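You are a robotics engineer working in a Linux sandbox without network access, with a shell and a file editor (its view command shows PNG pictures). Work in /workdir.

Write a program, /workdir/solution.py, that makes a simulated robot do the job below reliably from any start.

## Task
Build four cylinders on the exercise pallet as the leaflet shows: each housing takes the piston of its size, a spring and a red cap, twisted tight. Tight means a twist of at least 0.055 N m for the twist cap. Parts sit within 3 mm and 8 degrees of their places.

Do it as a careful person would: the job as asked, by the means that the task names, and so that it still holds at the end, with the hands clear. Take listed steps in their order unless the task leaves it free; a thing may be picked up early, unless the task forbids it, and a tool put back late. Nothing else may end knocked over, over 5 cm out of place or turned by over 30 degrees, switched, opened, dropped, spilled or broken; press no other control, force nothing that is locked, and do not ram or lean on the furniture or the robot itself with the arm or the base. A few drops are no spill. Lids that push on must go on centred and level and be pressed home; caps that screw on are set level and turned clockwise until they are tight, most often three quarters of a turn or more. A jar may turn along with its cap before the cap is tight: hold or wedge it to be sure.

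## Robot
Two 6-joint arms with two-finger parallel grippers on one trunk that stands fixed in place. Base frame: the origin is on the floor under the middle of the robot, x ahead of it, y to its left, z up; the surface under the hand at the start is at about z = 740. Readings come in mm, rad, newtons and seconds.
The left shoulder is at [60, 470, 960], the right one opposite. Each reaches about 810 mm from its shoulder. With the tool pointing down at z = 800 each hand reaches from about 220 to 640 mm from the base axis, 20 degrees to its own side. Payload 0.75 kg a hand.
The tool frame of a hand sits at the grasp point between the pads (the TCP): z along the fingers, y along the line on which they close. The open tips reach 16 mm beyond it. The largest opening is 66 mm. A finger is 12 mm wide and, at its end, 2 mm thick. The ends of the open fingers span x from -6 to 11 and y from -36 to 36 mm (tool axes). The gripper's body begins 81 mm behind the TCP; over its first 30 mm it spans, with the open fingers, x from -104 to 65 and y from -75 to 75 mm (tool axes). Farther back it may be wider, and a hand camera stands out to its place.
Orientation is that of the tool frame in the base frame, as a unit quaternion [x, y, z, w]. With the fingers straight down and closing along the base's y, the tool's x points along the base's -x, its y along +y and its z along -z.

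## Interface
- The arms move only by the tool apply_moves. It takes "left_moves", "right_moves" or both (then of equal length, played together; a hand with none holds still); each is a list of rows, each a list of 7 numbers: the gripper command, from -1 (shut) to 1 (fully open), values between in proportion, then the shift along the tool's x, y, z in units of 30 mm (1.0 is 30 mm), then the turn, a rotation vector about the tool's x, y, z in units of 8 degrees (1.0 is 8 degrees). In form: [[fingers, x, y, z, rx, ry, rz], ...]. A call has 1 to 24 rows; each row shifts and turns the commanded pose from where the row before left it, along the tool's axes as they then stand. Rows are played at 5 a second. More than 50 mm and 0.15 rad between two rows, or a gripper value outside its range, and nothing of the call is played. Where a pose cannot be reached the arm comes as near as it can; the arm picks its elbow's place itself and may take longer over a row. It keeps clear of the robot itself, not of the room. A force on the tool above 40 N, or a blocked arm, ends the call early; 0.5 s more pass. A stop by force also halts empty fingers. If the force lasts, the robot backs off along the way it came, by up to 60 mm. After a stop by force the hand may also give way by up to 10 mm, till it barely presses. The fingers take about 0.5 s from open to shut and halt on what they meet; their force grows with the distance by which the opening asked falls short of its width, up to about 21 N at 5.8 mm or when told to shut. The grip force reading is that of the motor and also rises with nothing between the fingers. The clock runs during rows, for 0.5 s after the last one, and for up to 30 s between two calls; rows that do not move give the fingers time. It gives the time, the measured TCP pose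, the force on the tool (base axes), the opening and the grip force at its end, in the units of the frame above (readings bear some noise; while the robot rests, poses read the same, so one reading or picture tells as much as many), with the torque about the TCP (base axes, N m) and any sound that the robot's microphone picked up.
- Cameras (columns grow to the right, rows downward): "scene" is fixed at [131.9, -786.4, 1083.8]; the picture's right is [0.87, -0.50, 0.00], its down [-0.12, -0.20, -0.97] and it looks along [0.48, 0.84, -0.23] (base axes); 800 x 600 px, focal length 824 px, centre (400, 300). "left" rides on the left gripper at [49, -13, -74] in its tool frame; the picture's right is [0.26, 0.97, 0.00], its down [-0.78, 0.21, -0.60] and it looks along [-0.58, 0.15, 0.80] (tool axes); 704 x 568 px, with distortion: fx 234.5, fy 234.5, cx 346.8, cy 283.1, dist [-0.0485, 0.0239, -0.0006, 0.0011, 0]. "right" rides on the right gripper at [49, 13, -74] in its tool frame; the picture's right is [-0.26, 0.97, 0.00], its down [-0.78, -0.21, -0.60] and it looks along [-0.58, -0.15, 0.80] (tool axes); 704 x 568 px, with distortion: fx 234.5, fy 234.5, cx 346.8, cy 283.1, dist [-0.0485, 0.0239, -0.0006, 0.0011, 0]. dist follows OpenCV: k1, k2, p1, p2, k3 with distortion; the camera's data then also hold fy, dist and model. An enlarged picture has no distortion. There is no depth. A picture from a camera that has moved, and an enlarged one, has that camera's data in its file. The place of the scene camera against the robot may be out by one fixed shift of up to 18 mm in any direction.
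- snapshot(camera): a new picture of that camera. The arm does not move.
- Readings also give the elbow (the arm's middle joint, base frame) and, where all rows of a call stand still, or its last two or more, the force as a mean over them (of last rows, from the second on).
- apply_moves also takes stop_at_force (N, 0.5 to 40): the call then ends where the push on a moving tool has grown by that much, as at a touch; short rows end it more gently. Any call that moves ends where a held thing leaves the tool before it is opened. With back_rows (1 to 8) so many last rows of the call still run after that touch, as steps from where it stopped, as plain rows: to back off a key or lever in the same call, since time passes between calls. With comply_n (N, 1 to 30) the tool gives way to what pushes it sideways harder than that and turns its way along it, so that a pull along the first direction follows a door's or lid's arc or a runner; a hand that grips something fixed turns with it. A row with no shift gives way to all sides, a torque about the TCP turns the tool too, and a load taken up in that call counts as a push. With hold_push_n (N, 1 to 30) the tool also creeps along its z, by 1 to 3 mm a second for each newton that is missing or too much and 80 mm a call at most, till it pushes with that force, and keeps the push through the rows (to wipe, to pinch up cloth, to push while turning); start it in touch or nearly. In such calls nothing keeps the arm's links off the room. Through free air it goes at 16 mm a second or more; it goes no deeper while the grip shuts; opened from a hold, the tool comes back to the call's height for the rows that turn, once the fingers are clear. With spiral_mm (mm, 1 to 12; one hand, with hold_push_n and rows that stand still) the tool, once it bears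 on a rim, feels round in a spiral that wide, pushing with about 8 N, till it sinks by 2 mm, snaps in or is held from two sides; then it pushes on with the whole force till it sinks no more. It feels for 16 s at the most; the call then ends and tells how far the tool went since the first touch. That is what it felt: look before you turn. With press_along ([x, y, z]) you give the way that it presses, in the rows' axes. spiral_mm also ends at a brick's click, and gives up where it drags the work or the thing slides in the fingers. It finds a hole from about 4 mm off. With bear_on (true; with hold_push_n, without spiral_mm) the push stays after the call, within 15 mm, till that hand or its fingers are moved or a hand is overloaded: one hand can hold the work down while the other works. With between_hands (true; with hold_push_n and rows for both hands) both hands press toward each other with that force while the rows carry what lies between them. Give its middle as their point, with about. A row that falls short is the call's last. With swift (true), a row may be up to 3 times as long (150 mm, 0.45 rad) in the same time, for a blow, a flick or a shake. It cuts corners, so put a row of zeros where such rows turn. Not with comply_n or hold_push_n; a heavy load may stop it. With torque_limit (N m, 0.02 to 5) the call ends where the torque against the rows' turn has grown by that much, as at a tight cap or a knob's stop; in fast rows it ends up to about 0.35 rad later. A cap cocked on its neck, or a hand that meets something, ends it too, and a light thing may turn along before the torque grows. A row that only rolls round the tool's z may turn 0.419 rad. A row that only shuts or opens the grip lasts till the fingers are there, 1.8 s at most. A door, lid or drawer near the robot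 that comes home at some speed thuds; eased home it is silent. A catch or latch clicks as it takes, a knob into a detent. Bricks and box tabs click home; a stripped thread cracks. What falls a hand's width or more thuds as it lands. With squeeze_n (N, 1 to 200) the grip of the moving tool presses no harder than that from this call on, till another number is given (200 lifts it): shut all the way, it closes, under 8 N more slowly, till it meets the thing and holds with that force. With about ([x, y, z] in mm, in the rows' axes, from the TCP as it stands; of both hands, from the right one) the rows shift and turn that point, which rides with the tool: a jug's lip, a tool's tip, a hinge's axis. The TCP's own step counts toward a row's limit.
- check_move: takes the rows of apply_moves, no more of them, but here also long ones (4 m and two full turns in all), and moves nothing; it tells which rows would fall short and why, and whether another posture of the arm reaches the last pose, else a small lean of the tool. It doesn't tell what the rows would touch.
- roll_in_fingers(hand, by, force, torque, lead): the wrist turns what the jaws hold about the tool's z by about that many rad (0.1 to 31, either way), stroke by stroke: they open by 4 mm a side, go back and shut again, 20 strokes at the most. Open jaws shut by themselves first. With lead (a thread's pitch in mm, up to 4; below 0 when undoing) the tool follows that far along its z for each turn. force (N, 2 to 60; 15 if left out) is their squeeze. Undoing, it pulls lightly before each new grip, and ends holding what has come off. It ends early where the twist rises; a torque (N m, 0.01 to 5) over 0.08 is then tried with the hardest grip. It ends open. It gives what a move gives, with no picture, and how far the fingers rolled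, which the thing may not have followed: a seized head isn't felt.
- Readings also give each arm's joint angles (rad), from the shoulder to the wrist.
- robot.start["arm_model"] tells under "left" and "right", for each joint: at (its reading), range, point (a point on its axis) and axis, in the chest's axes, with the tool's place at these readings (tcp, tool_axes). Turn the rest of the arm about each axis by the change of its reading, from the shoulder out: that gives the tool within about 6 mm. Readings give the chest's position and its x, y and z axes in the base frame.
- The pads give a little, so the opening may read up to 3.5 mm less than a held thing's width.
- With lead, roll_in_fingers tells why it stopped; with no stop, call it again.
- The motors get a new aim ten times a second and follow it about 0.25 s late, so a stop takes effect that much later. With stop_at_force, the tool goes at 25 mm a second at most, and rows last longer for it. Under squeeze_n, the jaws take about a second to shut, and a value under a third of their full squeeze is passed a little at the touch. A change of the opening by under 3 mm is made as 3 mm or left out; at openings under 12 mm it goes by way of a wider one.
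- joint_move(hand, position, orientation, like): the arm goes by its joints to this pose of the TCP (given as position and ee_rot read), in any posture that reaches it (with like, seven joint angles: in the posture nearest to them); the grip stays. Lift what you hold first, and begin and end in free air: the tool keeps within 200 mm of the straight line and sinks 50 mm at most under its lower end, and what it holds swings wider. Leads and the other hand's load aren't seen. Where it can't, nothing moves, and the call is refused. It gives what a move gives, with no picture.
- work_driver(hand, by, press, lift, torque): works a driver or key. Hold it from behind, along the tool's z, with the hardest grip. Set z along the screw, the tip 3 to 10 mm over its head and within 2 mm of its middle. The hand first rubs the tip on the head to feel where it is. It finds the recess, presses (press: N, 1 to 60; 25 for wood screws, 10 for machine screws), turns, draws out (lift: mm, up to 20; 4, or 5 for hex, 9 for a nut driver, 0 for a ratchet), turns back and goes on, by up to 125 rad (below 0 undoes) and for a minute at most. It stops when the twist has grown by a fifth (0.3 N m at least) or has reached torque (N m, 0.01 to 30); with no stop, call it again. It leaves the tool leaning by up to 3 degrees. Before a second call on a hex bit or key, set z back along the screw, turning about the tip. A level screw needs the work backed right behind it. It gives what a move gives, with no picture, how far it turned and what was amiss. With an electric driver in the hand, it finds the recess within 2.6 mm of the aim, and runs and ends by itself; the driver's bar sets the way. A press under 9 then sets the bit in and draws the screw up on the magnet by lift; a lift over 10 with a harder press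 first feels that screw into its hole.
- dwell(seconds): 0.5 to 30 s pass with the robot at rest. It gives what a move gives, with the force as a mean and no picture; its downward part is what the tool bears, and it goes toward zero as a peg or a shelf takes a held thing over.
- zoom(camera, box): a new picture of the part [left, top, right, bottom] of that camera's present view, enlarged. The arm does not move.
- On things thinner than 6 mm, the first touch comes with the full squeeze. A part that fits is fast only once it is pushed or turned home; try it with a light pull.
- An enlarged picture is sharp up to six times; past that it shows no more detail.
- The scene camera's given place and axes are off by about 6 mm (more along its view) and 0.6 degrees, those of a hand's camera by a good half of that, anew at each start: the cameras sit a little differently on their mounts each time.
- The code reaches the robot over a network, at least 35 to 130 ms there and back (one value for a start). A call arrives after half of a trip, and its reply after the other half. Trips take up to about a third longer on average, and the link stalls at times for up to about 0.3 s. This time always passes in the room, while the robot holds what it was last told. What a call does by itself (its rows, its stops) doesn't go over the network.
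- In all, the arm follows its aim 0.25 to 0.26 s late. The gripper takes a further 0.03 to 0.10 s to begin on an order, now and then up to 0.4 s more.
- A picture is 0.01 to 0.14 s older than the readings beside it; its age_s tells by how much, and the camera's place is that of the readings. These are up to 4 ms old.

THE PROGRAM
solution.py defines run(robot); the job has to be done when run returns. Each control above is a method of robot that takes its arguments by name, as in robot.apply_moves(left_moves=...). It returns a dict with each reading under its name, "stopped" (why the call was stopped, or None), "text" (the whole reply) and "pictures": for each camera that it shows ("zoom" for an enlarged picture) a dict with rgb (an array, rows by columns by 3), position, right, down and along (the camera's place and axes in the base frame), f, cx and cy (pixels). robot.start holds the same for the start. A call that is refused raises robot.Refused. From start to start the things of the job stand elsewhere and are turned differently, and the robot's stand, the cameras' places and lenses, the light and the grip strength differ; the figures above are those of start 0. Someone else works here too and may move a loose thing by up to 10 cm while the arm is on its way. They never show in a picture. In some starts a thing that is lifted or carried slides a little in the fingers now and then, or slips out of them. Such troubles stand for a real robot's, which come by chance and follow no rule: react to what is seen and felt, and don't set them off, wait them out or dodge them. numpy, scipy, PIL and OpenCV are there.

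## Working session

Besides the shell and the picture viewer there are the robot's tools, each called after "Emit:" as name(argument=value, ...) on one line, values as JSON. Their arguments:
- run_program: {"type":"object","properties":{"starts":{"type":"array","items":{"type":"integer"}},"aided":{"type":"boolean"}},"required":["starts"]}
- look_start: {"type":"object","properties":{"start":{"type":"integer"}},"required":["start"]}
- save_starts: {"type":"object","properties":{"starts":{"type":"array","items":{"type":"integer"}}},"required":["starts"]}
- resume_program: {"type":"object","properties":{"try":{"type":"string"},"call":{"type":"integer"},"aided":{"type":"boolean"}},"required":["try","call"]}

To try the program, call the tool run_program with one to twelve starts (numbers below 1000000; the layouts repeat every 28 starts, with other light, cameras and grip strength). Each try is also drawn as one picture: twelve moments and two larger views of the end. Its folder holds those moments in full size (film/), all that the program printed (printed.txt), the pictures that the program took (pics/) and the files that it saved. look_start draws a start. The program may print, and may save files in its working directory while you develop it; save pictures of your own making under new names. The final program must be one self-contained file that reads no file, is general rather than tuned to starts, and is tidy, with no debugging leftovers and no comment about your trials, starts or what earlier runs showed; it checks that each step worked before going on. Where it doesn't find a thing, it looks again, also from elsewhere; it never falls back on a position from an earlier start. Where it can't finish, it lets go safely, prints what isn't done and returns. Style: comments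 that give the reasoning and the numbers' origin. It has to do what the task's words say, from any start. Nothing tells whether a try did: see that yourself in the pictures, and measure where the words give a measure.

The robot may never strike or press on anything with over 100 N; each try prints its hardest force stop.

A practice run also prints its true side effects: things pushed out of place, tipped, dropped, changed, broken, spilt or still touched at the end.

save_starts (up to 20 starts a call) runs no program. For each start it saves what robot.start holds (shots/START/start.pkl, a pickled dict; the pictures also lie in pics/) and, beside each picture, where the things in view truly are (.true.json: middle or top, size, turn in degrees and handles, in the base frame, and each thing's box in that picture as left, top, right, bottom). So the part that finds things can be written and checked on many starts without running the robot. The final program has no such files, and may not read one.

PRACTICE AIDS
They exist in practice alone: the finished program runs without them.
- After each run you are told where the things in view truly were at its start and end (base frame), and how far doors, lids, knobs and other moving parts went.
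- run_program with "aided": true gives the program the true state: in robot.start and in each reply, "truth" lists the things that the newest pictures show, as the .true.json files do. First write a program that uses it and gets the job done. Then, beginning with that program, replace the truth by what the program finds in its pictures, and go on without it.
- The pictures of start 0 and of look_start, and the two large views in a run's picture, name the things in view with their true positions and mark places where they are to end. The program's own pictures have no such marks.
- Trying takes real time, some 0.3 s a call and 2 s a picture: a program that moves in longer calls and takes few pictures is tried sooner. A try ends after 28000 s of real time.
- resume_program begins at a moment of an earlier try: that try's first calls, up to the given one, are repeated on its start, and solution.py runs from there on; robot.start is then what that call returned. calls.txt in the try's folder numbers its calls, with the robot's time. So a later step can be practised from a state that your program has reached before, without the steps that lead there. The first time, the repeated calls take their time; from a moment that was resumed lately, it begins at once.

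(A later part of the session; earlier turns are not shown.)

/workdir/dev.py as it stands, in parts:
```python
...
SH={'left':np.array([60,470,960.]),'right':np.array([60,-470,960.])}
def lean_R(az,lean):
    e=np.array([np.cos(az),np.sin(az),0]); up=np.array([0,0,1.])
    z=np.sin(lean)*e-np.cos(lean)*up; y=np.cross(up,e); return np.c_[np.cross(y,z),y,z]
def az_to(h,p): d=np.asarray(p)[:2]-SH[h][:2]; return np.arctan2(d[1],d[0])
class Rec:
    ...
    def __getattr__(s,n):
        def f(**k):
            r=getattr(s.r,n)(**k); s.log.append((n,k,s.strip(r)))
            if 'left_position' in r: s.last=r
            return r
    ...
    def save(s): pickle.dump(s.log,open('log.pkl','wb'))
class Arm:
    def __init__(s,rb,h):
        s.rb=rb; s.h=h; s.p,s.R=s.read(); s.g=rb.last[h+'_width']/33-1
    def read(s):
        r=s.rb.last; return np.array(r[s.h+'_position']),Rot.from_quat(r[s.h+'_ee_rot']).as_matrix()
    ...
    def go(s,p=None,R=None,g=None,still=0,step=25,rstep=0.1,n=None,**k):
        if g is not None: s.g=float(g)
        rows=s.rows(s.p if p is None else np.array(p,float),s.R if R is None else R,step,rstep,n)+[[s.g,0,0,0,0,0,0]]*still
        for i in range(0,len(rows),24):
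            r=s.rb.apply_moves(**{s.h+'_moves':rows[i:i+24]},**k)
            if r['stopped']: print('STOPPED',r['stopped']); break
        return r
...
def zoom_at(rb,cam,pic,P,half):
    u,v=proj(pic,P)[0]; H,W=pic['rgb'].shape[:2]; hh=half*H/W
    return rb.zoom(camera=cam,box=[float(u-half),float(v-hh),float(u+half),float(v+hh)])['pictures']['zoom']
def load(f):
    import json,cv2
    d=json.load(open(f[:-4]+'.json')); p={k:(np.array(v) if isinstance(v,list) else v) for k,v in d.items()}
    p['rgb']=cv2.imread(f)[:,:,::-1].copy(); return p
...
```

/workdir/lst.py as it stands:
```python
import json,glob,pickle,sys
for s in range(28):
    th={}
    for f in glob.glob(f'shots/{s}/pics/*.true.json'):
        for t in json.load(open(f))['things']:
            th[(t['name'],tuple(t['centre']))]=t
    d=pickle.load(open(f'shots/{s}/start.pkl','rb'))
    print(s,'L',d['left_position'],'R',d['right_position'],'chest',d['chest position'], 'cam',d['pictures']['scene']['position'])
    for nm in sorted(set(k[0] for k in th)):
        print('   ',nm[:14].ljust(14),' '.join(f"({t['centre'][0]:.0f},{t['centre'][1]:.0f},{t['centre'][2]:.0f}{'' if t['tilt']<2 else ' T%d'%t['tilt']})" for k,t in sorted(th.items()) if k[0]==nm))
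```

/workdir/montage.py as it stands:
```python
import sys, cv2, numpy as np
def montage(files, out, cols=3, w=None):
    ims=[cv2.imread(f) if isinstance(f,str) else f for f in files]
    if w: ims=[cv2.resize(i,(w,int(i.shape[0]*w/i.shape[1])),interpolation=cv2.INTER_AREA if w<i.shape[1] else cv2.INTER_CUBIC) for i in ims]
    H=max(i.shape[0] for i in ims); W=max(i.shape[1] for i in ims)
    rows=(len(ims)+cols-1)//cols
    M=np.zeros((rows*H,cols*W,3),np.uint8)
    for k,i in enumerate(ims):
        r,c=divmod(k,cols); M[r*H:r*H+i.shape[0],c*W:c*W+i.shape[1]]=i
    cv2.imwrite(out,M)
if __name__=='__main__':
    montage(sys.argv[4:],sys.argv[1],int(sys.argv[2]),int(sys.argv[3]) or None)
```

```bash
cd /workdir
cat > vis.py <<'EOF'
import numpy as np, cv2
from scipy.spatial.transform import Rotation as Rot
def unit(v): v=np.asarray(v,float); return v/np.linalg.norm(v,axis=-1,keepdims=True)
def rotv(v): return Rot.from_rotvec(v).as_matrix()
def frame(z):
    z=unit(z); x=unit(np.cross([0,1,0] if abs(z[1])<.9 else [1,0,0],z)); return np.c_[x,np.cross(z,x),z]
class View:
    def __init__(s,pic):
        s.rgb=pic['rgb']; s.pos=np.array(pic['position'],float); s.ax=np.array([pic['right'],pic['down'],pic['along']],float)
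        s.f=pic['f']; s.c=np.array([pic['cx'],pic['cy']])-.5
        s.im=cv2.GaussianBlur(np.sqrt(s.rgb.astype(np.float32)+8),(0,0),0.8)
    def proj(s,P):
        d=(P-s.pos)@s.ax.T; return s.c+s.f*d[...,:2]/d[...,2:]
    def ray(s,uv): uv=np.asarray(uv,float); return unit(np.r_[(uv-s.c)/s.f,1]@s.ax)
    def at(s,uv,im=None):
        uv=uv.astype(np.float32); return cv2.remap(s.im if im is None else im,uv[...,0],uv[...,1],cv2.INTER_LINEAR,borderMode=cv2.BORDER_REPLICATE)
def circle(r,z,c=(0,0),step=1.5):
    n=max(12,int(2*np.pi*r/step)); a=np.arange(n)*2*np.pi/n
    return np.c_[c[0]+r*np.cos(a),c[1]+r*np.sin(a),np.full(n,z)],np.c_[-np.sin(a),np.cos(a),np.zeros(n)]
def line(a,b,step=2.):
    a=np.array(a,float); b=np.array(b,float); n=max(2,int(np.linalg.norm(b-a)/step)); t=(np.arange(n)+.5)/n
    return a+t[:,None]*(b-a),np.tile(unit(b-a),(n,1))
class Turned:
    def __init__(s,profile,rims,sides,step=1.5):
        s.rims=rims; s.sides=sides; s.step=step
        m=np.zeros((400,300),np.uint8); P=np.array(profile,float); P=np.r_[P,P[::-1]*[-1,1]] if P[0,0]==0 else P
        cv2.fillPoly(m,[np.round(P*10+[30,20]).astype(np.int32)],1); s.solid=cv2.erode(m,np.ones((5,5),np.uint8))[:,30:]
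    def hides(s,P,cam):
        X=P[:,None]+unit(cam-P)[:,None]*np.arange(.5,45,.5)[:,None]
        i=np.clip(X[...,2]*10+20.5,0,399).astype(int); j=np.clip(np.hypot(X[...,0],X[...,1])*10+.5,0,269).astype(int)
        return s.solid[i,j].any(1)
    def edges(s,cam):
        C=[circle(r,z,step=s.step) for r,z in s.rims]
        d=np.hypot(*cam[:2]); a=np.arctan2(cam[1],cam[0])
        for r,z0,z1 in s.sides:
            for sg in(1,-1):
                b=a+sg*np.arccos(min(1,r/d)); x,y=r*np.cos(b),r*np.sin(b); C.append(line((x,y,z0),(x,y,z1),s.step))
        P=np.concatenate([c[0] for c in C]); T=np.concatenate([c[1] for c in C]); I=np.concatenate([np.full(len(c[0]),i) for i,c in enumerate(C)])
        k=~s.hides(P,cam); return P[k],T[k],I[k]
def profiles(v,W,T,L):
    uv=v.proj(W); t=unit(v.proj(W+.1*T)-uv); n=np.c_[-t[:,1],t[:,0]]; o=np.arange(-L-1,L+1.1,.5)
    pr=sum(v.at(uv[:,None]+n[:,None]*o[:,None]+t[:,None]*k) for k in(-2,-1,0,1,2))/5
    return uv,n,o[2:-2],np.linalg.norm(pr[:,3:-1]-pr[:,1:-3],axis=2)
def fit(v,m,R,p,Ls=(12,8,5,3,2,2,2),dof=5,dbg=False):
    H,Wd=v.rgb.shape[:2]
    for L in Ls:
        P,T,I=m.edges(R.T@(v.pos-p)); W=P@R.T+p; uv=v.proj(W)
        k=(uv>3).all(1)&(uv[:,0]<Wd-4)&(uv[:,1]<H-4); P,T,I,W=P[k],T[k],I[k],W[k]
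        uv,n,o,g=profiles(v,W,T@R.T,2*L)
        pk=np.zeros_like(g); c=g[:,1:-1]; pk[:,1:-1]=c*((c>g[:,:-2])&(c>=g[:,2:]))
        sub=np.zeros_like(g); sub[:,1:-1]=np.clip(.25*(g[:,:-2]-g[:,2:])/np.minimum(g[:,:-2]-2*c+g[:,2:],-1e-6),-.25,.25)
        e=pk**2/(pk**2+.15**2)
        Jm=np.stack([((v.proj(W+.01*d)-uv)*n).sum(1)/.01 for d in np.eye(3)],1)
        Jm=np.c_[Jm,np.cross(W-p,Jm)@R][:,:dof]; x=np.zeros(dof)
        for it in range(5):
            r=o+sub-(Jm@x)[:,None]; w=e*np.exp(-.5*(r/(L/2))**2); sw=w.sum(1); rr=(w*r).sum(1)/(sw+1e-9); ww=sw/(sw+.2)
            x+=np.linalg.solve((Jm.T*ww)@Jm+np.eye(dof)*1e-3,(Jm.T*ww)@rr)
        p=p+x[:3]; R=R@rotv(np.r_[x[3:],np.zeros(6-dof)])
    if dbg: return R,p,(P,T,I,rr,ww,n,uv)
    return R,p,ww.mean()
def draw(v,m,R,p,im=None,col=(255,0,255),s=1):
    im=cv2.resize(v.rgb[:,:,::-1],None,fx=s,fy=s,interpolation=cv2.INTER_CUBIC) if im is None else im
    P=m.edges(R.T@(v.pos-p))[0]
    for u in (v.proj(P@R.T+p)+.5)*s-.5: 
        if abs(u).max()<1e4: cv2.circle(im,tuple(np.round(u*16).astype(int)),16,col,-1,cv2.LINE_AA,4)
    return im
def report(v,m,R,p,dbg):
    P,T,I,rr,ww,n,uv=dbg; W=P@R.T+p
    for i in np.unique(I):
        k=I==i; rad=unit(P[k]*[1,1,0])@R.T
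        A=np.stack([((v.proj(W[k]+.01*d)-v.proj(W[k]))*n[k]).sum(1)/.01 for d in (rad,R[:,2])],1)
        x=np.linalg.solve((A.T*ww[k])@A+np.eye(2)*.5,(A.T*ww[k])@rr[k])
        print('  ',i,(m.rims[i] if i<len(m.rims) else m.sides[(i-len(m.rims))//2]),'n',k.sum(),'w %.2f'%ww[k].mean(),'dr,dz',x.round(2))
EOF
cat > t1.py <<'EOF'
from dev import load; from vis import *; from montage import montage
D='runs/007_start0/pics/'
def housing(b): return Turned([(0,0),(19.5,0),(20,.5),(20,24.5),(19.5,25),(17.7,25),(17.7,3),(12.6,3),(12.6,23),(b,23),(b,3),(0,3)],[(19.5,0),(20,.5),(20,24.5),(19.5,25),(17.7,25),(12.6,23),(b,23)],[(20,1,24)])
def piston(r): return Turned([(0,0),(r,0),(r,4),(4,4),(4,24),(0,24)],[(r,0),(r,4),(4,4),(4,24),(2,24)],[(4,5,23)],.8)
cap=Turned([(5,0),(14,0),(14,4),(20,4),(20,8),(5,8)],[(20,4.2),(20,7.5),(19.5,8),(5,8)],[])
ims=[]
for f,m,uvtop,h,wpx,dia in (('017',housing(11),(367,305),25,392,40),('034',housing(8.6),(364,330),25,385,40),('023',piston(7.8),(367,324),24,85,8),('029',piston(9.7),(370,320),24,87,8),('040',cap,(320,280),8,398,40)):
    v=View(load(D+f+'_zoom.png')); r=v.ray(uvtop); top=v.pos+r*(v.f*dia/wpx)/(r@v.ax[2])
    best=None
    for ax in ([0,0,1],[.25,0,1],[-.1,0,1],[.1,0,1]):
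        R=frame(ax); R,p,sc=fit(v,m,R,top-R[:,2]*h)
        if best is None or sc>best[2]: best=R,p,sc
    R,p,dbg=fit(v,m,*best[:2],Ls=(4,3,3),dbg=True); print(f,p.round(1),R[:,2].round(3),best[2]); report(v,m,R,p,dbg)
    c=v.proj(p+R[:,2]*h/2).astype(int); im=draw(v,m,R,p,s=2 if dia>10 else 3); s=2 if dia>10 else 3
    ims.append(cv2.getRectSubPix(im,(860,900),(float(c[0]*s),float(c[1]*s+(30 if dia>10 else 0)))))
montage(ims[:4],'v/a.png',2)
EOF
python3 t1.py
```

```text
017 [554.4 340.4 741.6] [-0.03 -0.02  1.  ] 0.4914458596262279
   0 (19.5, 0) n 9 w 0.56 dr,dz [-0.04 -0.11]
   1 (20, 0.5) n 37 w 0.49 dr,dz [0.03 0.28]
   2 (20, 24.5) n 83 w 0.54 dr,dz [-0.01 -0.02]
   3 (19.5, 25) n 81 w 0.53 dr,dz [ 0.01 -0.01]
   4 (17.7, 25) n 74 w 0.62 dr,dz [ 0.   -0.03]
   5 (12.6, 23) n 52 w 0.64 dr,dz [0.   0.03]
   6 (11, 23) n 46 w 0.67 dr,dz [-0.    0.01]
   7 (20, 1, 24) n 15 w 0.86 dr,dz [ 0.04 -0.  ]
   8 (20, 1, 24) n 15 w 0.81 dr,dz [0.05 0.  ]
034 [672.3 382.  739.7] [ 0.26 -0.    0.97] 0.4663905329997655
   0 (19.5, 0) n 23 w 0.67 dr,dz [0.12 0.19]
   1 (20, 0.5) n 39 w 0.73 dr,dz [0.   0.04]
   2 (20, 24.5) n 83 w 0.51 dr,dz [0.01 0.01]
   3 (19.5, 25) n 81 w 0.49 dr,dz [-0.01  0.  ]
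   4 (17.7, 25) n 74 w 0.59 dr,dz [-0.   -0.03]
   5 (12.6, 23) n 52 w 0.51 dr,dz [-0.01  0.01]
   6 (8.6, 23) n 36 w 0.47 dr,dz [ 0.02 -0.  ]
   7 (20, 1, 24) n 15 w 0.77 dr,dz [0.06 0.  ]
   8 (20, 1, 24) n 15 w 0.84 dr,dz [ 0.01 -0.  ]
023 [482.4 364.6 746.5] [ 0.02 -0.01  1.  ] 0.6411748356656133
   0 (7.8, 0) n 33 w 0.79 dr,dz [0.   0.11]
   1 (7.8, 4) n 50 w 0.82 dr,dz [0.02 0.02]
   2 (4, 4) n 18 w 0.63 dr,dz [0.14 0.11]
   3 (4, 24) n 31 w 0.71 dr,dz [-0.05 -0.03]
   4 (2, 24) n 15 w 0.63 dr,dz [-0.04  0.02]
   5 (4, 5, 23) n 22 w 0.51 dr,dz [-0.03 -0.  ]
   6 (4, 5, 23) n 22 w 0.81 dr,dz [ 0.08 -0.01]
029 [652.8 319.9 745.3] [ 0.02 -0.04  1.  ] 0.6070639841893761
   0 (9.7, 0) n 39 w 0.75 dr,dz [-0.07  0.05]
   1 (9.7, 4) n 65 w 0.82 dr,dz [ 0.03 -0.05]
   2 (4, 4) n 17 w 0.70 dr,dz [ 0.09 -0.04]
   3 (4, 24) n 31 w 0.65 dr,dz [-0.05 -0.02]
   4 (2, 24) n 15 w 0.67 dr,dz [-0.03  0.09]
   5 (4, 5, 23) n 22 w 0.77 dr,dz [0.14 0.  ]
   6 (4, 5, 23) n 22 w 0.28 dr,dz [0.02 0.  ]
040 [ 604.6 -282.7  764. ] [-0.05 -0.05  1.  ] 0.5349873717973369
   0 (20, 4.2) n 37 w 0.42 dr,dz [-0.08 -0.23]
   1 (20, 7.5) n 83 w 0.77 dr,dz [-0.02 -0.08]
   2 (19.5, 8) n 81 w 0.65 dr,dz [0.03 0.07]
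   3 (5, 8) n 20 w 0.53 dr,dz [0.01 0.12]
```

View /workdir/v/a.png

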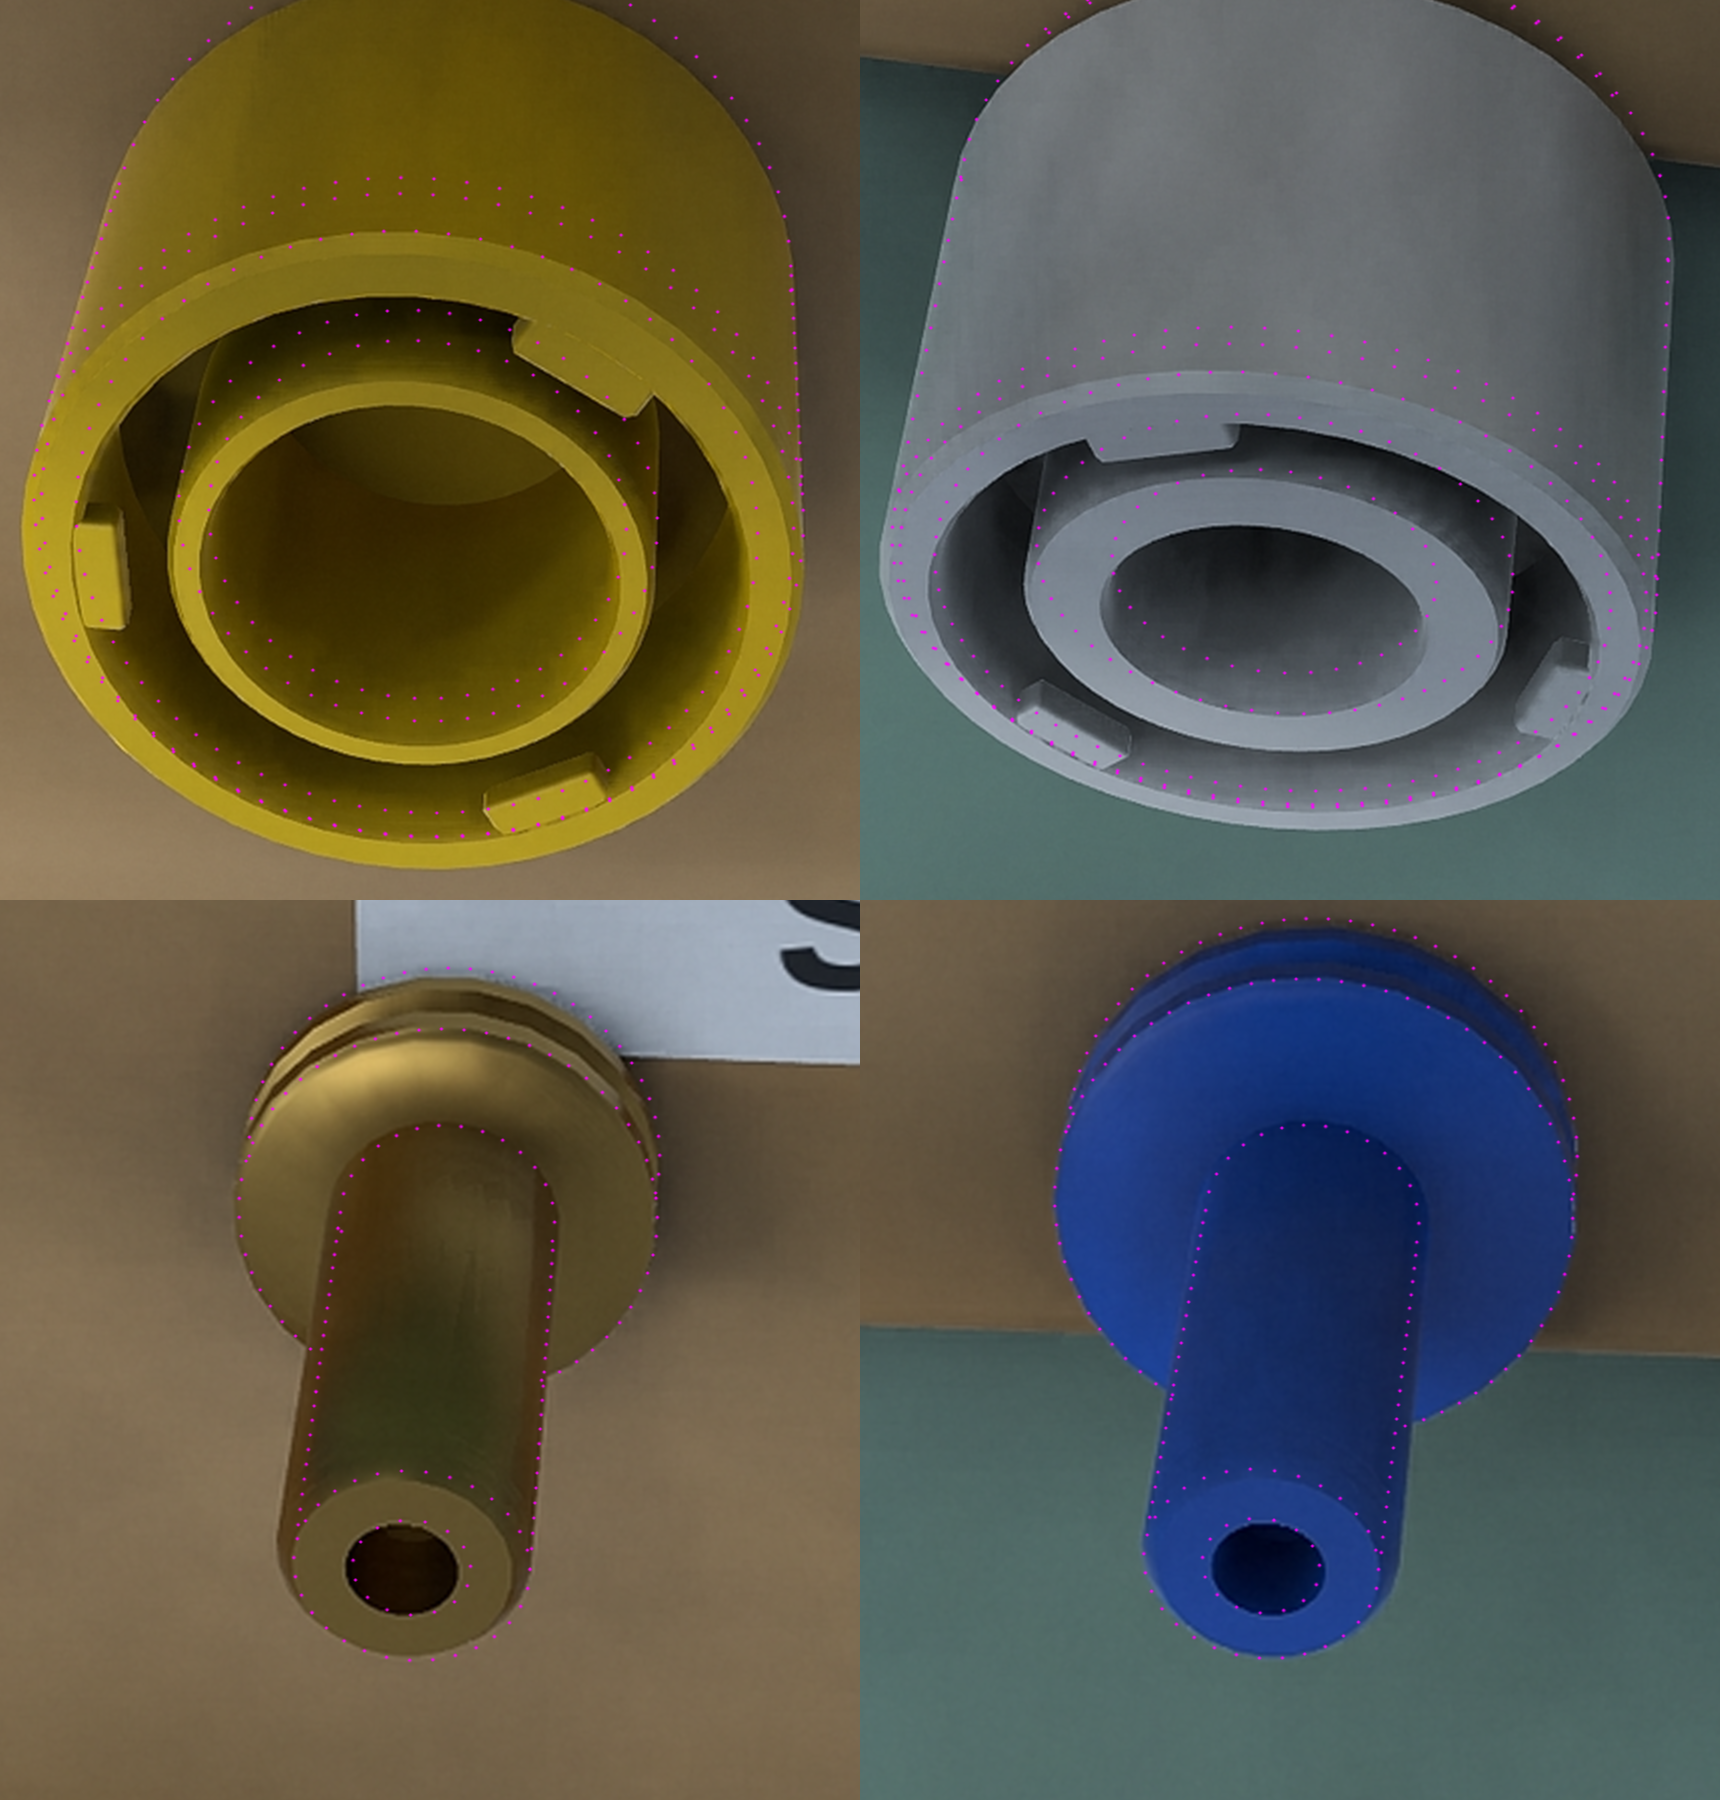

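```bash
cd /workdir; cat >> dev.py <<'EOF'
CAM={'left':np.array([49,-13,-74.]),'right':np.array([49,13,-74.])}
def start_no(): return int(os.getcwd().split('start')[-1].split('_')[0])
def truth0(s):
    import json,glob
    th={}
    for f in glob.glob(f'/workdir/shots/{s%28}/pics/*.true.json'):
        for t in json.load(open(f))['things']: th[(t['name'],tuple(t['centre']))]=t
    return [th[k] for k in sorted(th)]
def hand_zoom(rb,A,P,half):
    """zoom on a read-frame point without a snapshot"""
    s0=rb.start; p0=s0['pictures'][A.h]; R0=Rot.from_quat(s0[A.h+'_ee_rot']).as_matrix(); p,R=A.read()
    Pq=R0@R.T@(np.asarray(P)-p)+s0[A.h+'_position']
    return zoom_at(rb,A.h,p0,Pq,half)
def min_lean(h,P,margin=590):
    for l in range(0,80):
        R=lean_R(az_to(h,P),np.radians(l))
        if np.linalg.norm(P-R[:,2]*210-SH[h])<margin: return l
EOF
cat > solution.py <<'EOF'
import sys,os; sys.path.insert(0,'/workdir')
from dev import *
def run(robot):
    rb=Rec(robot); L=Arm(rb,'left'); Rr=Arm(rb,'right'); data=[]; th=truth0(start_no())
    def keep(tag,A,pic,**k): data.append(dict(tag=tag,h=A.h,pic=pic,pose=A.read(),w=rb.last[A.h+'_width'],q=rb.last[A.h+'_joint angles'],**k))
    Rr.go([330,-330,1000],lean_R(az_to('right',[330,-330]),0)); L.go([330,330,1000],lean_R(az_to('left',[330,330]),0))
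    for A,sg in ((L,1),(Rr,-1)):
        h=A.h
        A.go([330,sg*330,900])
        for g in (1,0.2,-0.6,-1):
            A.go(g=g,still=5); p,R=A.read(); keep('finger',A,hand_zoom(rb,A,p+R[:,2]*0,130))
        A.go(g=1,still=2)
        for P in ([[560,400,900],[560,240,900]] if h=='left' else [[540,-330,900],[540,-170,900]]):
            P=np.array(P,float); A.go(P,lean_R(az_to(h,P),np.radians(min_lean(h,P))),still=2); keep('survey',A,rb.snapshot(camera=h)['pictures'][h])
        for dx,dy,z,dl in ((-56,0,900,0),(-56,34*sg,830,10),(-56,-34*sg,830,5),(56,34*sg,835,5),(56,-34*sg if h=='left' else -20,845,3)):
            P=np.array([520+dx,35+dy,z],float); A.go(P,lean_R(az_to(h,P),np.radians(min_lean(h,P)+dl)),still=3)
            keep('pallet',A,hand_zoom(rb,A,[P[0]*.7+156,P[1]*.7+10,789],150))
        A.go(A.p+[-60,sg*100,40])
        seen={}
        for t in th:
            c=np.array(t['centre']); n=t['name']
            if 'pallet' in n or (c[1]>50)!=(h=='left'): continue
            seen[n]=seen.get(n,0)+1
            if n=='twist cap' and seen[n]%2: continue
            R=lean_R(az_to(h,c),np.radians(max(min_lean(h,c),(5,30)[len(data)%2])))
            A.go(c+[0,0,80]-R[:,2]*30,R,g=1); A.go(c-R[:,2]*50,R,still=3)
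            keep('part',A,hand_zoom(rb,A,c,100),true=t)
            A.go(c+[0,0,80]-R[:,2]*30,R)
        A.go([330,sg*330,1000],lean_R(az_to(h,[330,sg*330]),0))
    rb.save(); pickle.dump(data,open('data.pkl','wb'))
EOF
```

```text
(no output)
```

Emit:
run_program(starts=[2,6,7,15])

```text
start 2: the program ran to its end; ended at 150 s after 110 calls; force stops 0; side effects: none; picture: runs/010_start2/film.png
truly, at the start (base frame, mm): narrow housing middle [467.0, 232.0, 760.0], turned -71.0 degrees; narrow piston middle [621.0, 329.0, 760.0], turned 71.0 degrees; piston spring middle [646.0, -358.0, 756.0], turned -17.0 degrees; wide housing middle [645.0, 200.0, 760.0], turned 97.0 degrees; wide piston middle [453.0, 423.0, 755.0], turned -127.0 degrees; piston spring middle [476.0, -187.0, 756.0], turned -70.0 degrees; wide housing middle [452.0, 307.0, 757.0], turned 48.0 degrees; wide piston middle [589.0, 133.0, 747.0], turned 16.0 degrees; piston spring middle [495.0, -289.0, 756.0], turned -100.0 degrees; wide housing middle [671.0, 272.0, 759.0], turned -4.0 degrees; wide piston middle [621.0, 276.0, 760.0], turned -168.0 degrees; piston spring middle [457.0, -351.0, 756.0], turned -36.0 degrees; twist cap middle [599.0, -134.0, 762.0], turned -91.0 degrees; twist cap middle [598.0, -204.0, 762.0], turned -66.0 degrees; twist cap middle [597.0, -273.0, 762.0], turned -41.0 degrees; twist cap middle [595.0, -343.0, 762.0], turned -16.0 degrees
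truly, at the end (base frame, mm): narrow housing middle [467.0, 232.0, 760.0], turned -71.0 degrees; narrow piston middle [621.0, 329.0, 760.0], turned 71.0 degrees; piston spring middle [646.0, -358.0, 756.0], turned -17.0 degrees; wide housing middle [645.0, 200.0, 760.0], turned 97.0 degrees; wide piston middle [389.0, 442.0, 752.0], turned -139.0 degrees; piston spring middle [476.0, -187.0, 756.0], turned -70.0 degrees; wide housing middle [452.0, 307.0, 757.0], turned 48.0 degrees; piston spring middle [495.0, -289.0, 756.0], turned -100.0 degrees; wide housing middle [671.0, 272.0, 759.0], turned -4.0 degrees; wide piston middle [621.0, 276.0, 760.0], turned -168.0 degrees; piston spring middle [457.0, -351.0, 756.0], turned -36.0 degrees; twist cap middle [599.0, -134.0, 762.0], turned -91.0 degrees; twist cap middle [598.0, -204.0, 762.0], turned -66.0 degrees; twist cap middle [597.0, -273.0, 762.0], turned -41.0 degrees; twist cap middle [595.0, -343.0, 762.0], turned -16.0 degrees; hose plug middle [498.0, -422.0, 746.0], turned -90.0 degrees

start 6: the program ran to its end; ended at 141 s after 110 calls; force stops 0; side effects: none; picture: runs/010_start6/film.png
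truly, at the start (base frame, mm): narrow housing middle [534.0, 274.0, 760.0], turned 76.0 degrees; narrow piston middle [458.0, 213.0, 746.0], turned -53.0 degrees; piston spring middle [666.0, -68.0, 747.0], turned -6.0 degrees; wide housing middle [549.0, 426.0, 760.0], turned 33.0 degrees; wide piston middle [456.0, 439.0, 755.0], turned -18.0 degrees; piston spring middle [663.0, -251.0, 756.0], turned 169.0 degrees; wide housing middle [632.0, 377.0, 760.0], turned 165.0 degrees; wide piston middle [597.0, 237.0, 760.0], turned 100.0 degrees; piston spring middle [442.0, -214.0, 747.0], turned 92.0 degrees; wide housing middle [640.0, 307.0, 760.0], turned -4.0 degrees; wide piston middle [483.0, 398.0, 760.0], turned 158.0 degrees; piston spring middle [448.0, -287.0, 747.0], turned 92.0 degrees; twist cap middle [610.0, -126.0, 762.0], turned -90.0 degrees; twist cap middle [610.0, -195.0, 762.0], turned -65.0 degrees; twist cap middle [610.0, -265.0, 762.0], turned -40.0 degrees; twist cap middle [610.0, -334.0, 762.0], turned -15.0 degrees
truly, at the end (base frame, mm): narrow housing middle [534.0, 274.0, 760.0], turned 76.0 degrees; narrow piston middle [458.0, 213.0, 746.0], turned -53.0 degrees; piston spring middle [666.0, -68.0, 747.0], turned -6.0 degrees; wide housing middle [549.0, 426.0, 760.0], turned 33.0 degrees; wide piston middle [456.0, 439.0, 755.0], turned -18.0 degrees; piston spring middle [663.0, -251.0, 756.0], turned 169.0 degrees; wide housing middle [632.0, 377.0, 760.0], turned 165.0 degrees; wide piston middle [597.0, 237.0, 760.0], turned 100.0 degrees; piston spring middle [442.0, -214.0, 747.0], turned 92.0 degrees; wide housing middle [640.0, 307.0, 760.0], turned -4.0 degrees; wide piston middle [483.0, 398.0, 760.0], turned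 158.0 degrees; piston spring middle [448.0, -287.0, 747.0], turned 92.0 degrees; twist cap middle [610.0, -126.0, 762.0], turned -90.0 degrees; twist cap middle [610.0, -195.0, 762.0], turned -65.0 degrees; twist cap middle [610.0, -265.0, 762.0], turned -40.0 degrees; twist cap middle [610.0, -334.0, 762.0], turned -15.0 degrees

start 7: the program crashed; ended at 0 s after 1 calls; force stops 0; side effects: none; picture: runs/010_start7/film.png
truly, at the start (base frame, mm): narrow housing middle [466.0, 450.0, 758.0], turned 1.0 degrees; narrow piston middle [691.0, 281.0, 746.0], turned 90.0 degrees; piston spring middle [565.0, -287.0, 756.0], turned 83.0 degrees; wide housing middle [637.0, 196.0, 760.0], turned 174.0 degrees; wide piston middle [602.0, 262.0, 760.0], turned -33.0 degrees; piston spring middle [495.0, -167.0, 756.0], turned -9.0 degrees; wide housing middle [619.0, 349.0, 760.0], turned -70.0 degrees; wide piston middle [435.0, 383.0, 747.0], turned -94.0 degrees; piston spring middle [518.0, -255.0, 756.0], turned 90.0 degrees; wide housing middle [457.0, 201.0, 759.0], turned 91.0 degrees; wide piston middle [476.0, 264.0, 760.0], turned 27.0 degrees; piston spring middle [465.0, -315.0, 747.0], turned -105.0 degrees; twist cap middle [624.0, -135.0, 762.0], turned -89.0 degrees; twist cap middle [625.0, -205.0, 762.0], turned -64.0 degrees; twist cap middle [626.0, -274.0, 762.0], turned -39.0 degrees; twist cap middle [628.0, -344.0, 762.0], turned -14.0 degrees
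truly, at the end (base frame, mm): narrow housing middle [466.0, 450.0, 758.0], turned 1.0 degrees; narrow piston middle [691.0, 281.0, 746.0], turned 90.0 degrees; piston spring middle [565.0, -287.0, 756.0], turned 83.0 degrees; wide housing middle [637.0, 196.0, 760.0], turned 174.0 degrees; wide piston middle [602.0, 262.0, 760.0], turned -33.0 degrees; piston spring middle [495.0, -167.0, 756.0], turned -9.0 degrees; wide housing middle [619.0, 349.0, 760.0], turned -70.0 degrees; wide piston middle [435.0, 383.0, 747.0], turned -94.0 degrees; piston spring middle [518.0, -255.0, 756.0], turned 90.0 degrees; wide housing middle [457.0, 201.0, 759.0], turned 91.0 degrees; wide piston middle [476.0, 264.0, 760.0], turned 27.0 degrees; piston spring middle [465.0, -315.0, 747.0], turned -105.0 degrees; twist cap middle [624.0, -135.0, 762.0], turned -89.0 degrees; twist cap middle [625.0, -205.0, 762.0], turned -64.0 degrees; twist cap middle [626.0, -274.0, 762.0], turned -39.0 degrees; twist cap middle [628.0, -344.0, 762.0], turned -14.0 degrees
Traceback (most recent call last):
  File "solution.py", line 6, in run
    Rr.go([330,-330,1000],lean_R(az_to('right',[330,-330]),0)); L.go([330,330,1000],lean_R(az_to('left',[330,330]),0))
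    ~~~~~^^^^^^^^^^^^^^^^^^^^^^^^^^^^^^^^^^^^^^^^^^^^^^^^^^^^^
  File "/workdir/dev.py", line 39, in go
    r=s.rb.apply_moves(**{s.h+'_moves':rows[i:i+24]},**k)
  File "/workdir/dev.py", line 19, in f
    r=getattr(s.r,n)(**k); s.log.append((n,k,s.strip(r)))
Refused: 1.003030303030303 is not a number from -1 to 1

start 15: the program crashed; ended at 0 s after 1 calls; force stops 0; side effects: none; picture: runs/010_start15/film.png
truly, at the start (base frame, mm): narrow housing middle [640.0, 268.0, 760.0], turned 87.0 degrees; narrow piston middle [553.0, 278.0, 760.0], turned -25.0 degrees; piston spring middle [463.0, -393.0, 747.0], turned 175.0 degrees; wide housing middle [460.0, 388.0, 759.0], turned 180.0 degrees; wide piston middle [434.0, 433.0, 747.0], turned 109.0 degrees; piston spring middle [552.0, -350.0, 756.0], turned 163.0 degrees; wide housing middle [608.0, 344.0, 760.0], turned 4.0 degrees; wide piston middle [551.0, 467.0, 747.0], turned 7.0 degrees; piston spring middle [466.0, -292.0, 756.0], turned -150.0 degrees; wide housing middle [533.0, 222.0, 760.0], turned 15.0 degrees; wide piston middle [482.0, 198.0, 760.0], turned 84.0 degrees; piston spring middle [519.0, -282.0, 756.0], turned -142.0 degrees; twist cap middle [604.0, -123.0, 762.0], turned -89.0 degrees; twist cap middle [605.0, -193.0, 762.0], turned -64.0 degrees; twist cap middle [607.0, -262.0, 762.0], turned -39.0 degrees; twist cap middle [608.0, -332.0, 762.0], turned -14.0 degrees
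truly, at the end (base frame, mm): narrow housing middle [640.0, 268.0, 760.0], turned 87.0 degrees; narrow piston middle [553.0, 278.0, 760.0], turned -25.0 degrees; piston spring middle [463.0, -393.0, 747.0], turned 175.0 degrees; wide housing middle [460.0, 388.0, 759.0], turned 180.0 degrees; wide piston middle [434.0, 433.0, 747.0], turned 109.0 degrees; piston spring middle [552.0, -350.0, 756.0], turned 163.0 degrees; wide housing middle [608.0, 344.0, 760.0], turned 4.0 degrees; wide piston middle [551.0, 467.0, 747.0], turned 7.0 degrees; piston spring middle [466.0, -292.0, 756.0], turned -150.0 degrees; wide housing middle [533.0, 222.0, 760.0], turned 15.0 degrees; wide piston middle [482.0, 198.0, 760.0], turned 84.0 degrees; piston spring middle [519.0, -282.0, 756.0], turned -142.0 degrees; twist cap middle [604.0, -123.0, 762.0], turned -89.0 degrees; twist cap middle [605.0, -193.0, 762.0], turned -64.0 degrees; twist cap middle [607.0, -262.0, 762.0], turned -39.0 degrees; twist cap middle [608.0, -332.0, 762.0], turned -14.0 degrees
Traceback (most recent call last):
  File "solution.py", line 6, in run
    Rr.go([330,-330,1000],lean_R(az_to('right',[330,-330]),0)); L.go([330,330,1000],lean_R(az_to('left',[330,330]),0))
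    ~~~~~^^^^^^^^^^^^^^^^^^^^^^^^^^^^^^^^^^^^^^^^^^^^^^^^^^^^^
  File "/workdir/dev.py", line 39, in go
    r=s.rb.apply_moves(**{s.h+'_moves':rows[i:i+24]},**k)
  File "/workdir/dev.py", line 19, in f
    r=getattr(s.r,n)(**k); s.log.append((n,k,s.strip(r)))
Refused: 1.003030303030303 is not a number from -1 to 1
```

```bash
cd /workdir; sed -i "s|s.g=rb.last\[h+'_width'\]/33-1|s.g=min(1,rb.last[h+'_width']/33-1)|" dev.py
```

```text
(no output)
```

Emit:
run_program(starts=[7,15,45])

```text
start 7: the program ran to its end; ended at 147 s after 110 calls; force stops 0; side effects: none; picture: runs/011_start7/film.png
truly, at the start (base frame, mm): narrow housing middle [466.0, 450.0, 758.0], turned 1.0 degrees; narrow piston middle [691.0, 281.0, 746.0], turned 90.0 degrees; piston spring middle [565.0, -287.0, 756.0], turned 83.0 degrees; wide housing middle [637.0, 196.0, 760.0], turned 174.0 degrees; wide piston middle [602.0, 262.0, 760.0], turned -33.0 degrees; piston spring middle [495.0, -167.0, 756.0], turned -9.0 degrees; wide housing middle [619.0, 349.0, 760.0], turned -70.0 degrees; wide piston middle [435.0, 383.0, 747.0], turned -94.0 degrees; piston spring middle [518.0, -255.0, 756.0], turned 90.0 degrees; wide housing middle [457.0, 201.0, 759.0], turned 91.0 degrees; wide piston middle [476.0, 264.0, 760.0], turned 27.0 degrees; piston spring middle [465.0, -315.0, 747.0], turned -105.0 degrees; twist cap middle [624.0, -135.0, 762.0], turned -89.0 degrees; twist cap middle [625.0, -205.0, 762.0], turned -64.0 degrees; twist cap middle [626.0, -274.0, 762.0], turned -39.0 degrees; twist cap middle [628.0, -344.0, 762.0], turned -14.0 degrees
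truly, at the end (base frame, mm): narrow housing middle [466.0, 450.0, 758.0], turned 1.0 degrees; narrow piston middle [691.0, 281.0, 746.0], turned 90.0 degrees; piston spring middle [565.0, -287.0, 756.0], turned 83.0 degrees; wide housing middle [637.0, 196.0, 760.0], turned 174.0 degrees; wide piston middle [602.0, 262.0, 760.0], turned -33.0 degrees; piston spring middle [495.0, -167.0, 756.0], turned -9.0 degrees; wide housing middle [619.0, 349.0, 760.0], turned -70.0 degrees; wide piston middle [435.0, 383.0, 747.0], turned -94.0 degrees; piston spring middle [518.0, -255.0, 756.0], turned 90.0 degrees; wide housing middle [457.0, 201.0, 759.0], turned 91.0 degrees; wide piston middle [476.0, 264.0, 760.0], turned 27.0 degrees; piston spring middle [465.0, -315.0, 747.0], turned -105.0 degrees; twist cap middle [624.0, -135.0, 762.0], turned -89.0 degrees; twist cap middle [625.0, -205.0, 762.0], turned -64.0 degrees; twist cap middle [626.0, -274.0, 762.0], turned -39.0 degrees; twist cap middle [628.0, -344.0, 762.0], turned -14.0 degrees

start 15: the program ran to its end; ended at 146 s after 110 calls; force stops 0; side effects: none; picture: runs/011_start15/film.png
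truly, at the start (base frame, mm): narrow housing middle [640.0, 268.0, 760.0], turned 87.0 degrees; narrow piston middle [553.0, 278.0, 760.0], turned -25.0 degrees; piston spring middle [463.0, -393.0, 747.0], turned 175.0 degrees; wide housing middle [460.0, 388.0, 759.0], turned 180.0 degrees; wide piston middle [434.0, 433.0, 747.0], turned 109.0 degrees; piston spring middle [552.0, -350.0, 756.0], turned 163.0 degrees; wide housing middle [608.0, 344.0, 760.0], turned 4.0 degrees; wide piston middle [551.0, 467.0, 747.0], turned 7.0 degrees; piston spring middle [466.0, -292.0, 756.0], turned -150.0 degrees; wide housing middle [533.0, 222.0, 760.0], turned 15.0 degrees; wide piston middle [482.0, 198.0, 760.0], turned 84.0 degrees; piston spring middle [519.0, -282.0, 756.0], turned -142.0 degrees; twist cap middle [604.0, -123.0, 762.0], turned -89.0 degrees; twist cap middle [605.0, -193.0, 762.0], turned -64.0 degrees; twist cap middle [607.0, -262.0, 762.0], turned -39.0 degrees; twist cap middle [608.0, -332.0, 762.0], turned -14.0 degrees
truly, at the end (base frame, mm): narrow housing middle [640.0, 268.0, 760.0], turned 87.0 degrees; narrow piston middle [553.0, 278.0, 760.0], turned -25.0 degrees; piston spring middle [463.0, -393.0, 747.0], turned 175.0 degrees; wide housing middle [460.0, 388.0, 759.0], turned 180.0 degrees; wide piston middle [434.0, 433.0, 747.0], turned 109.0 degrees; piston spring middle [552.0, -350.0, 756.0], turned 163.0 degrees; wide housing middle [608.0, 344.0, 760.0], turned 4.0 degrees; wide piston middle [551.0, 467.0, 747.0], turned 7.0 degrees; piston spring middle [466.0, -292.0, 756.0], turned -150.0 degrees; wide housing middle [497.0, 257.0, 760.0], turned 17.0 degrees; wide piston middle [482.0, 198.0, 760.0],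 turned 84.0 degrees; piston spring middle [519.0, -282.0, 756.0], turned -142.0 degrees; twist cap middle [604.0, -123.0, 762.0], turned -89.0 degrees; twist cap middle [605.0, -193.0, 762.0], turned -64.0 degrees; twist cap middle [607.0, -262.0, 762.0], turned -39.0 degrees; twist cap middle [608.0, -332.0, 762.0], turned -14.0 degrees

start 45: the program ran to its end; ended at 148 s after 110 calls; force stops 0; side effects: none; picture: runs/011_start45/film.png
truly, at the start (base frame, mm): narrow housing middle [634.0, 345.0, 760.0], turned -45.0 degrees; narrow piston middle [482.0, 318.0, 760.0], turned -82.0 degrees; piston spring middle [481.0, -115.0, 756.0], turned 17.0 degrees; wide housing middle [664.0, 236.0, 760.0], turned -171.0 degrees; wide piston middle [525.0, 482.0, 760.0], turned -93.0 degrees; piston spring middle [680.0, -275.0, 747.0], turned -90.0 degrees; wide housing middle [637.0, 436.0, 760.0], turned -42.0 degrees; wide piston middle [593.0, 280.0, 760.0], turned -134.0 degrees; piston spring middle [497.0, -209.0, 756.0], turned 129.0 degrees; wide housing middle [453.0, 386.0, 758.0], turned 128.0 degrees; wide piston middle [474.0, 466.0, 760.0], turned 62.0 degrees; piston spring middle [445.0, -297.0, 747.0], turned 91.0 degrees; twist cap middle [610.0, -76.0, 762.0], turned -90.0 degrees; twist cap middle [610.0, -145.0, 762.0], turned -65.0 degrees; twist cap middle [610.0, -215.0, 762.0], turned -40.0 degrees; twist cap middle [610.0, -284.0, 762.0], turned -15.0 degrees
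truly, at the end (base frame, mm): narrow housing middle [558.0, 360.0, 760.0], turned -40.0 degrees; narrow piston middle [482.0, 318.0, 760.0], turned -82.0 degrees; piston spring middle [481.0, -115.0, 756.0], turned 17.0 degrees; wide housing middle [664.0, 236.0, 760.0], turned -171.0 degrees; wide piston middle [525.0, 482.0, 760.0], turned -93.0 degrees; piston spring middle [680.0, -275.0, 747.0], turned -90.0 degrees; wide housing middle [637.0, 436.0, 760.0], turned -42.0 degrees; wide piston middle [593.0, 280.0, 760.0], turned -134.0 degrees; piston spring middle [497.0, -209.0, 756.0], turned 129.0 degrees; wide housing middle [453.0, 386.0, 758.0], turned 128.0 degrees; wide piston middle [474.0, 466.0, 760.0], turned 62.0 degrees; piston spring middle [445.0, -297.0, 747.0], turned 91.0 degrees; twist cap middle [610.0, -76.0, 762.0], turned -90.0 degrees; twist cap middle [610.0, -145.0, 762.0], turned -65.0 degrees; twist cap middle [610.0, -215.0, 762.0], turned -40.0 degrees; twist cap middle [610.0, -284.0, 762.0], turned -15.0 degrees
```

```bash
cd /workdir; python3 - <<'EOF'
import pickle,cv2
from montage import montage
d=pickle.load(open('runs/010_start6/data.pkl','rb'))
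print([(x['tag'],x['w']) for x in d if x['tag']!='part'])
montage([x['pic']['rgb'][:,:,::-1] for x in d if x['tag'] in('finger','survey')][:10]+[x['pic']['rgb'][:,:,::-1] for x in d if x['tag'] in('survey',)][2:],'v/a.png',4,480)
EOF
```

```text
[('finger', 65.9), ('finger', 40.0), ('finger', 13.0), ('finger', 0.0), ('survey', 65.9), ('survey', 65.9), ('pallet', 65.9), ('pallet', 65.9), ('pallet', 65.9), ('pallet', 65.9), ('pallet', 65.9), ('finger', 65.9), ('finger', 40.0), ('finger', 13.0), ('finger', 0.0), ('survey', 65.9), ('survey', 65.9), ('pallet', 65.9), ('pallet', 65.9), ('pallet', 65.9), ('pallet', 65.9), ('pallet', 65.9)]
```

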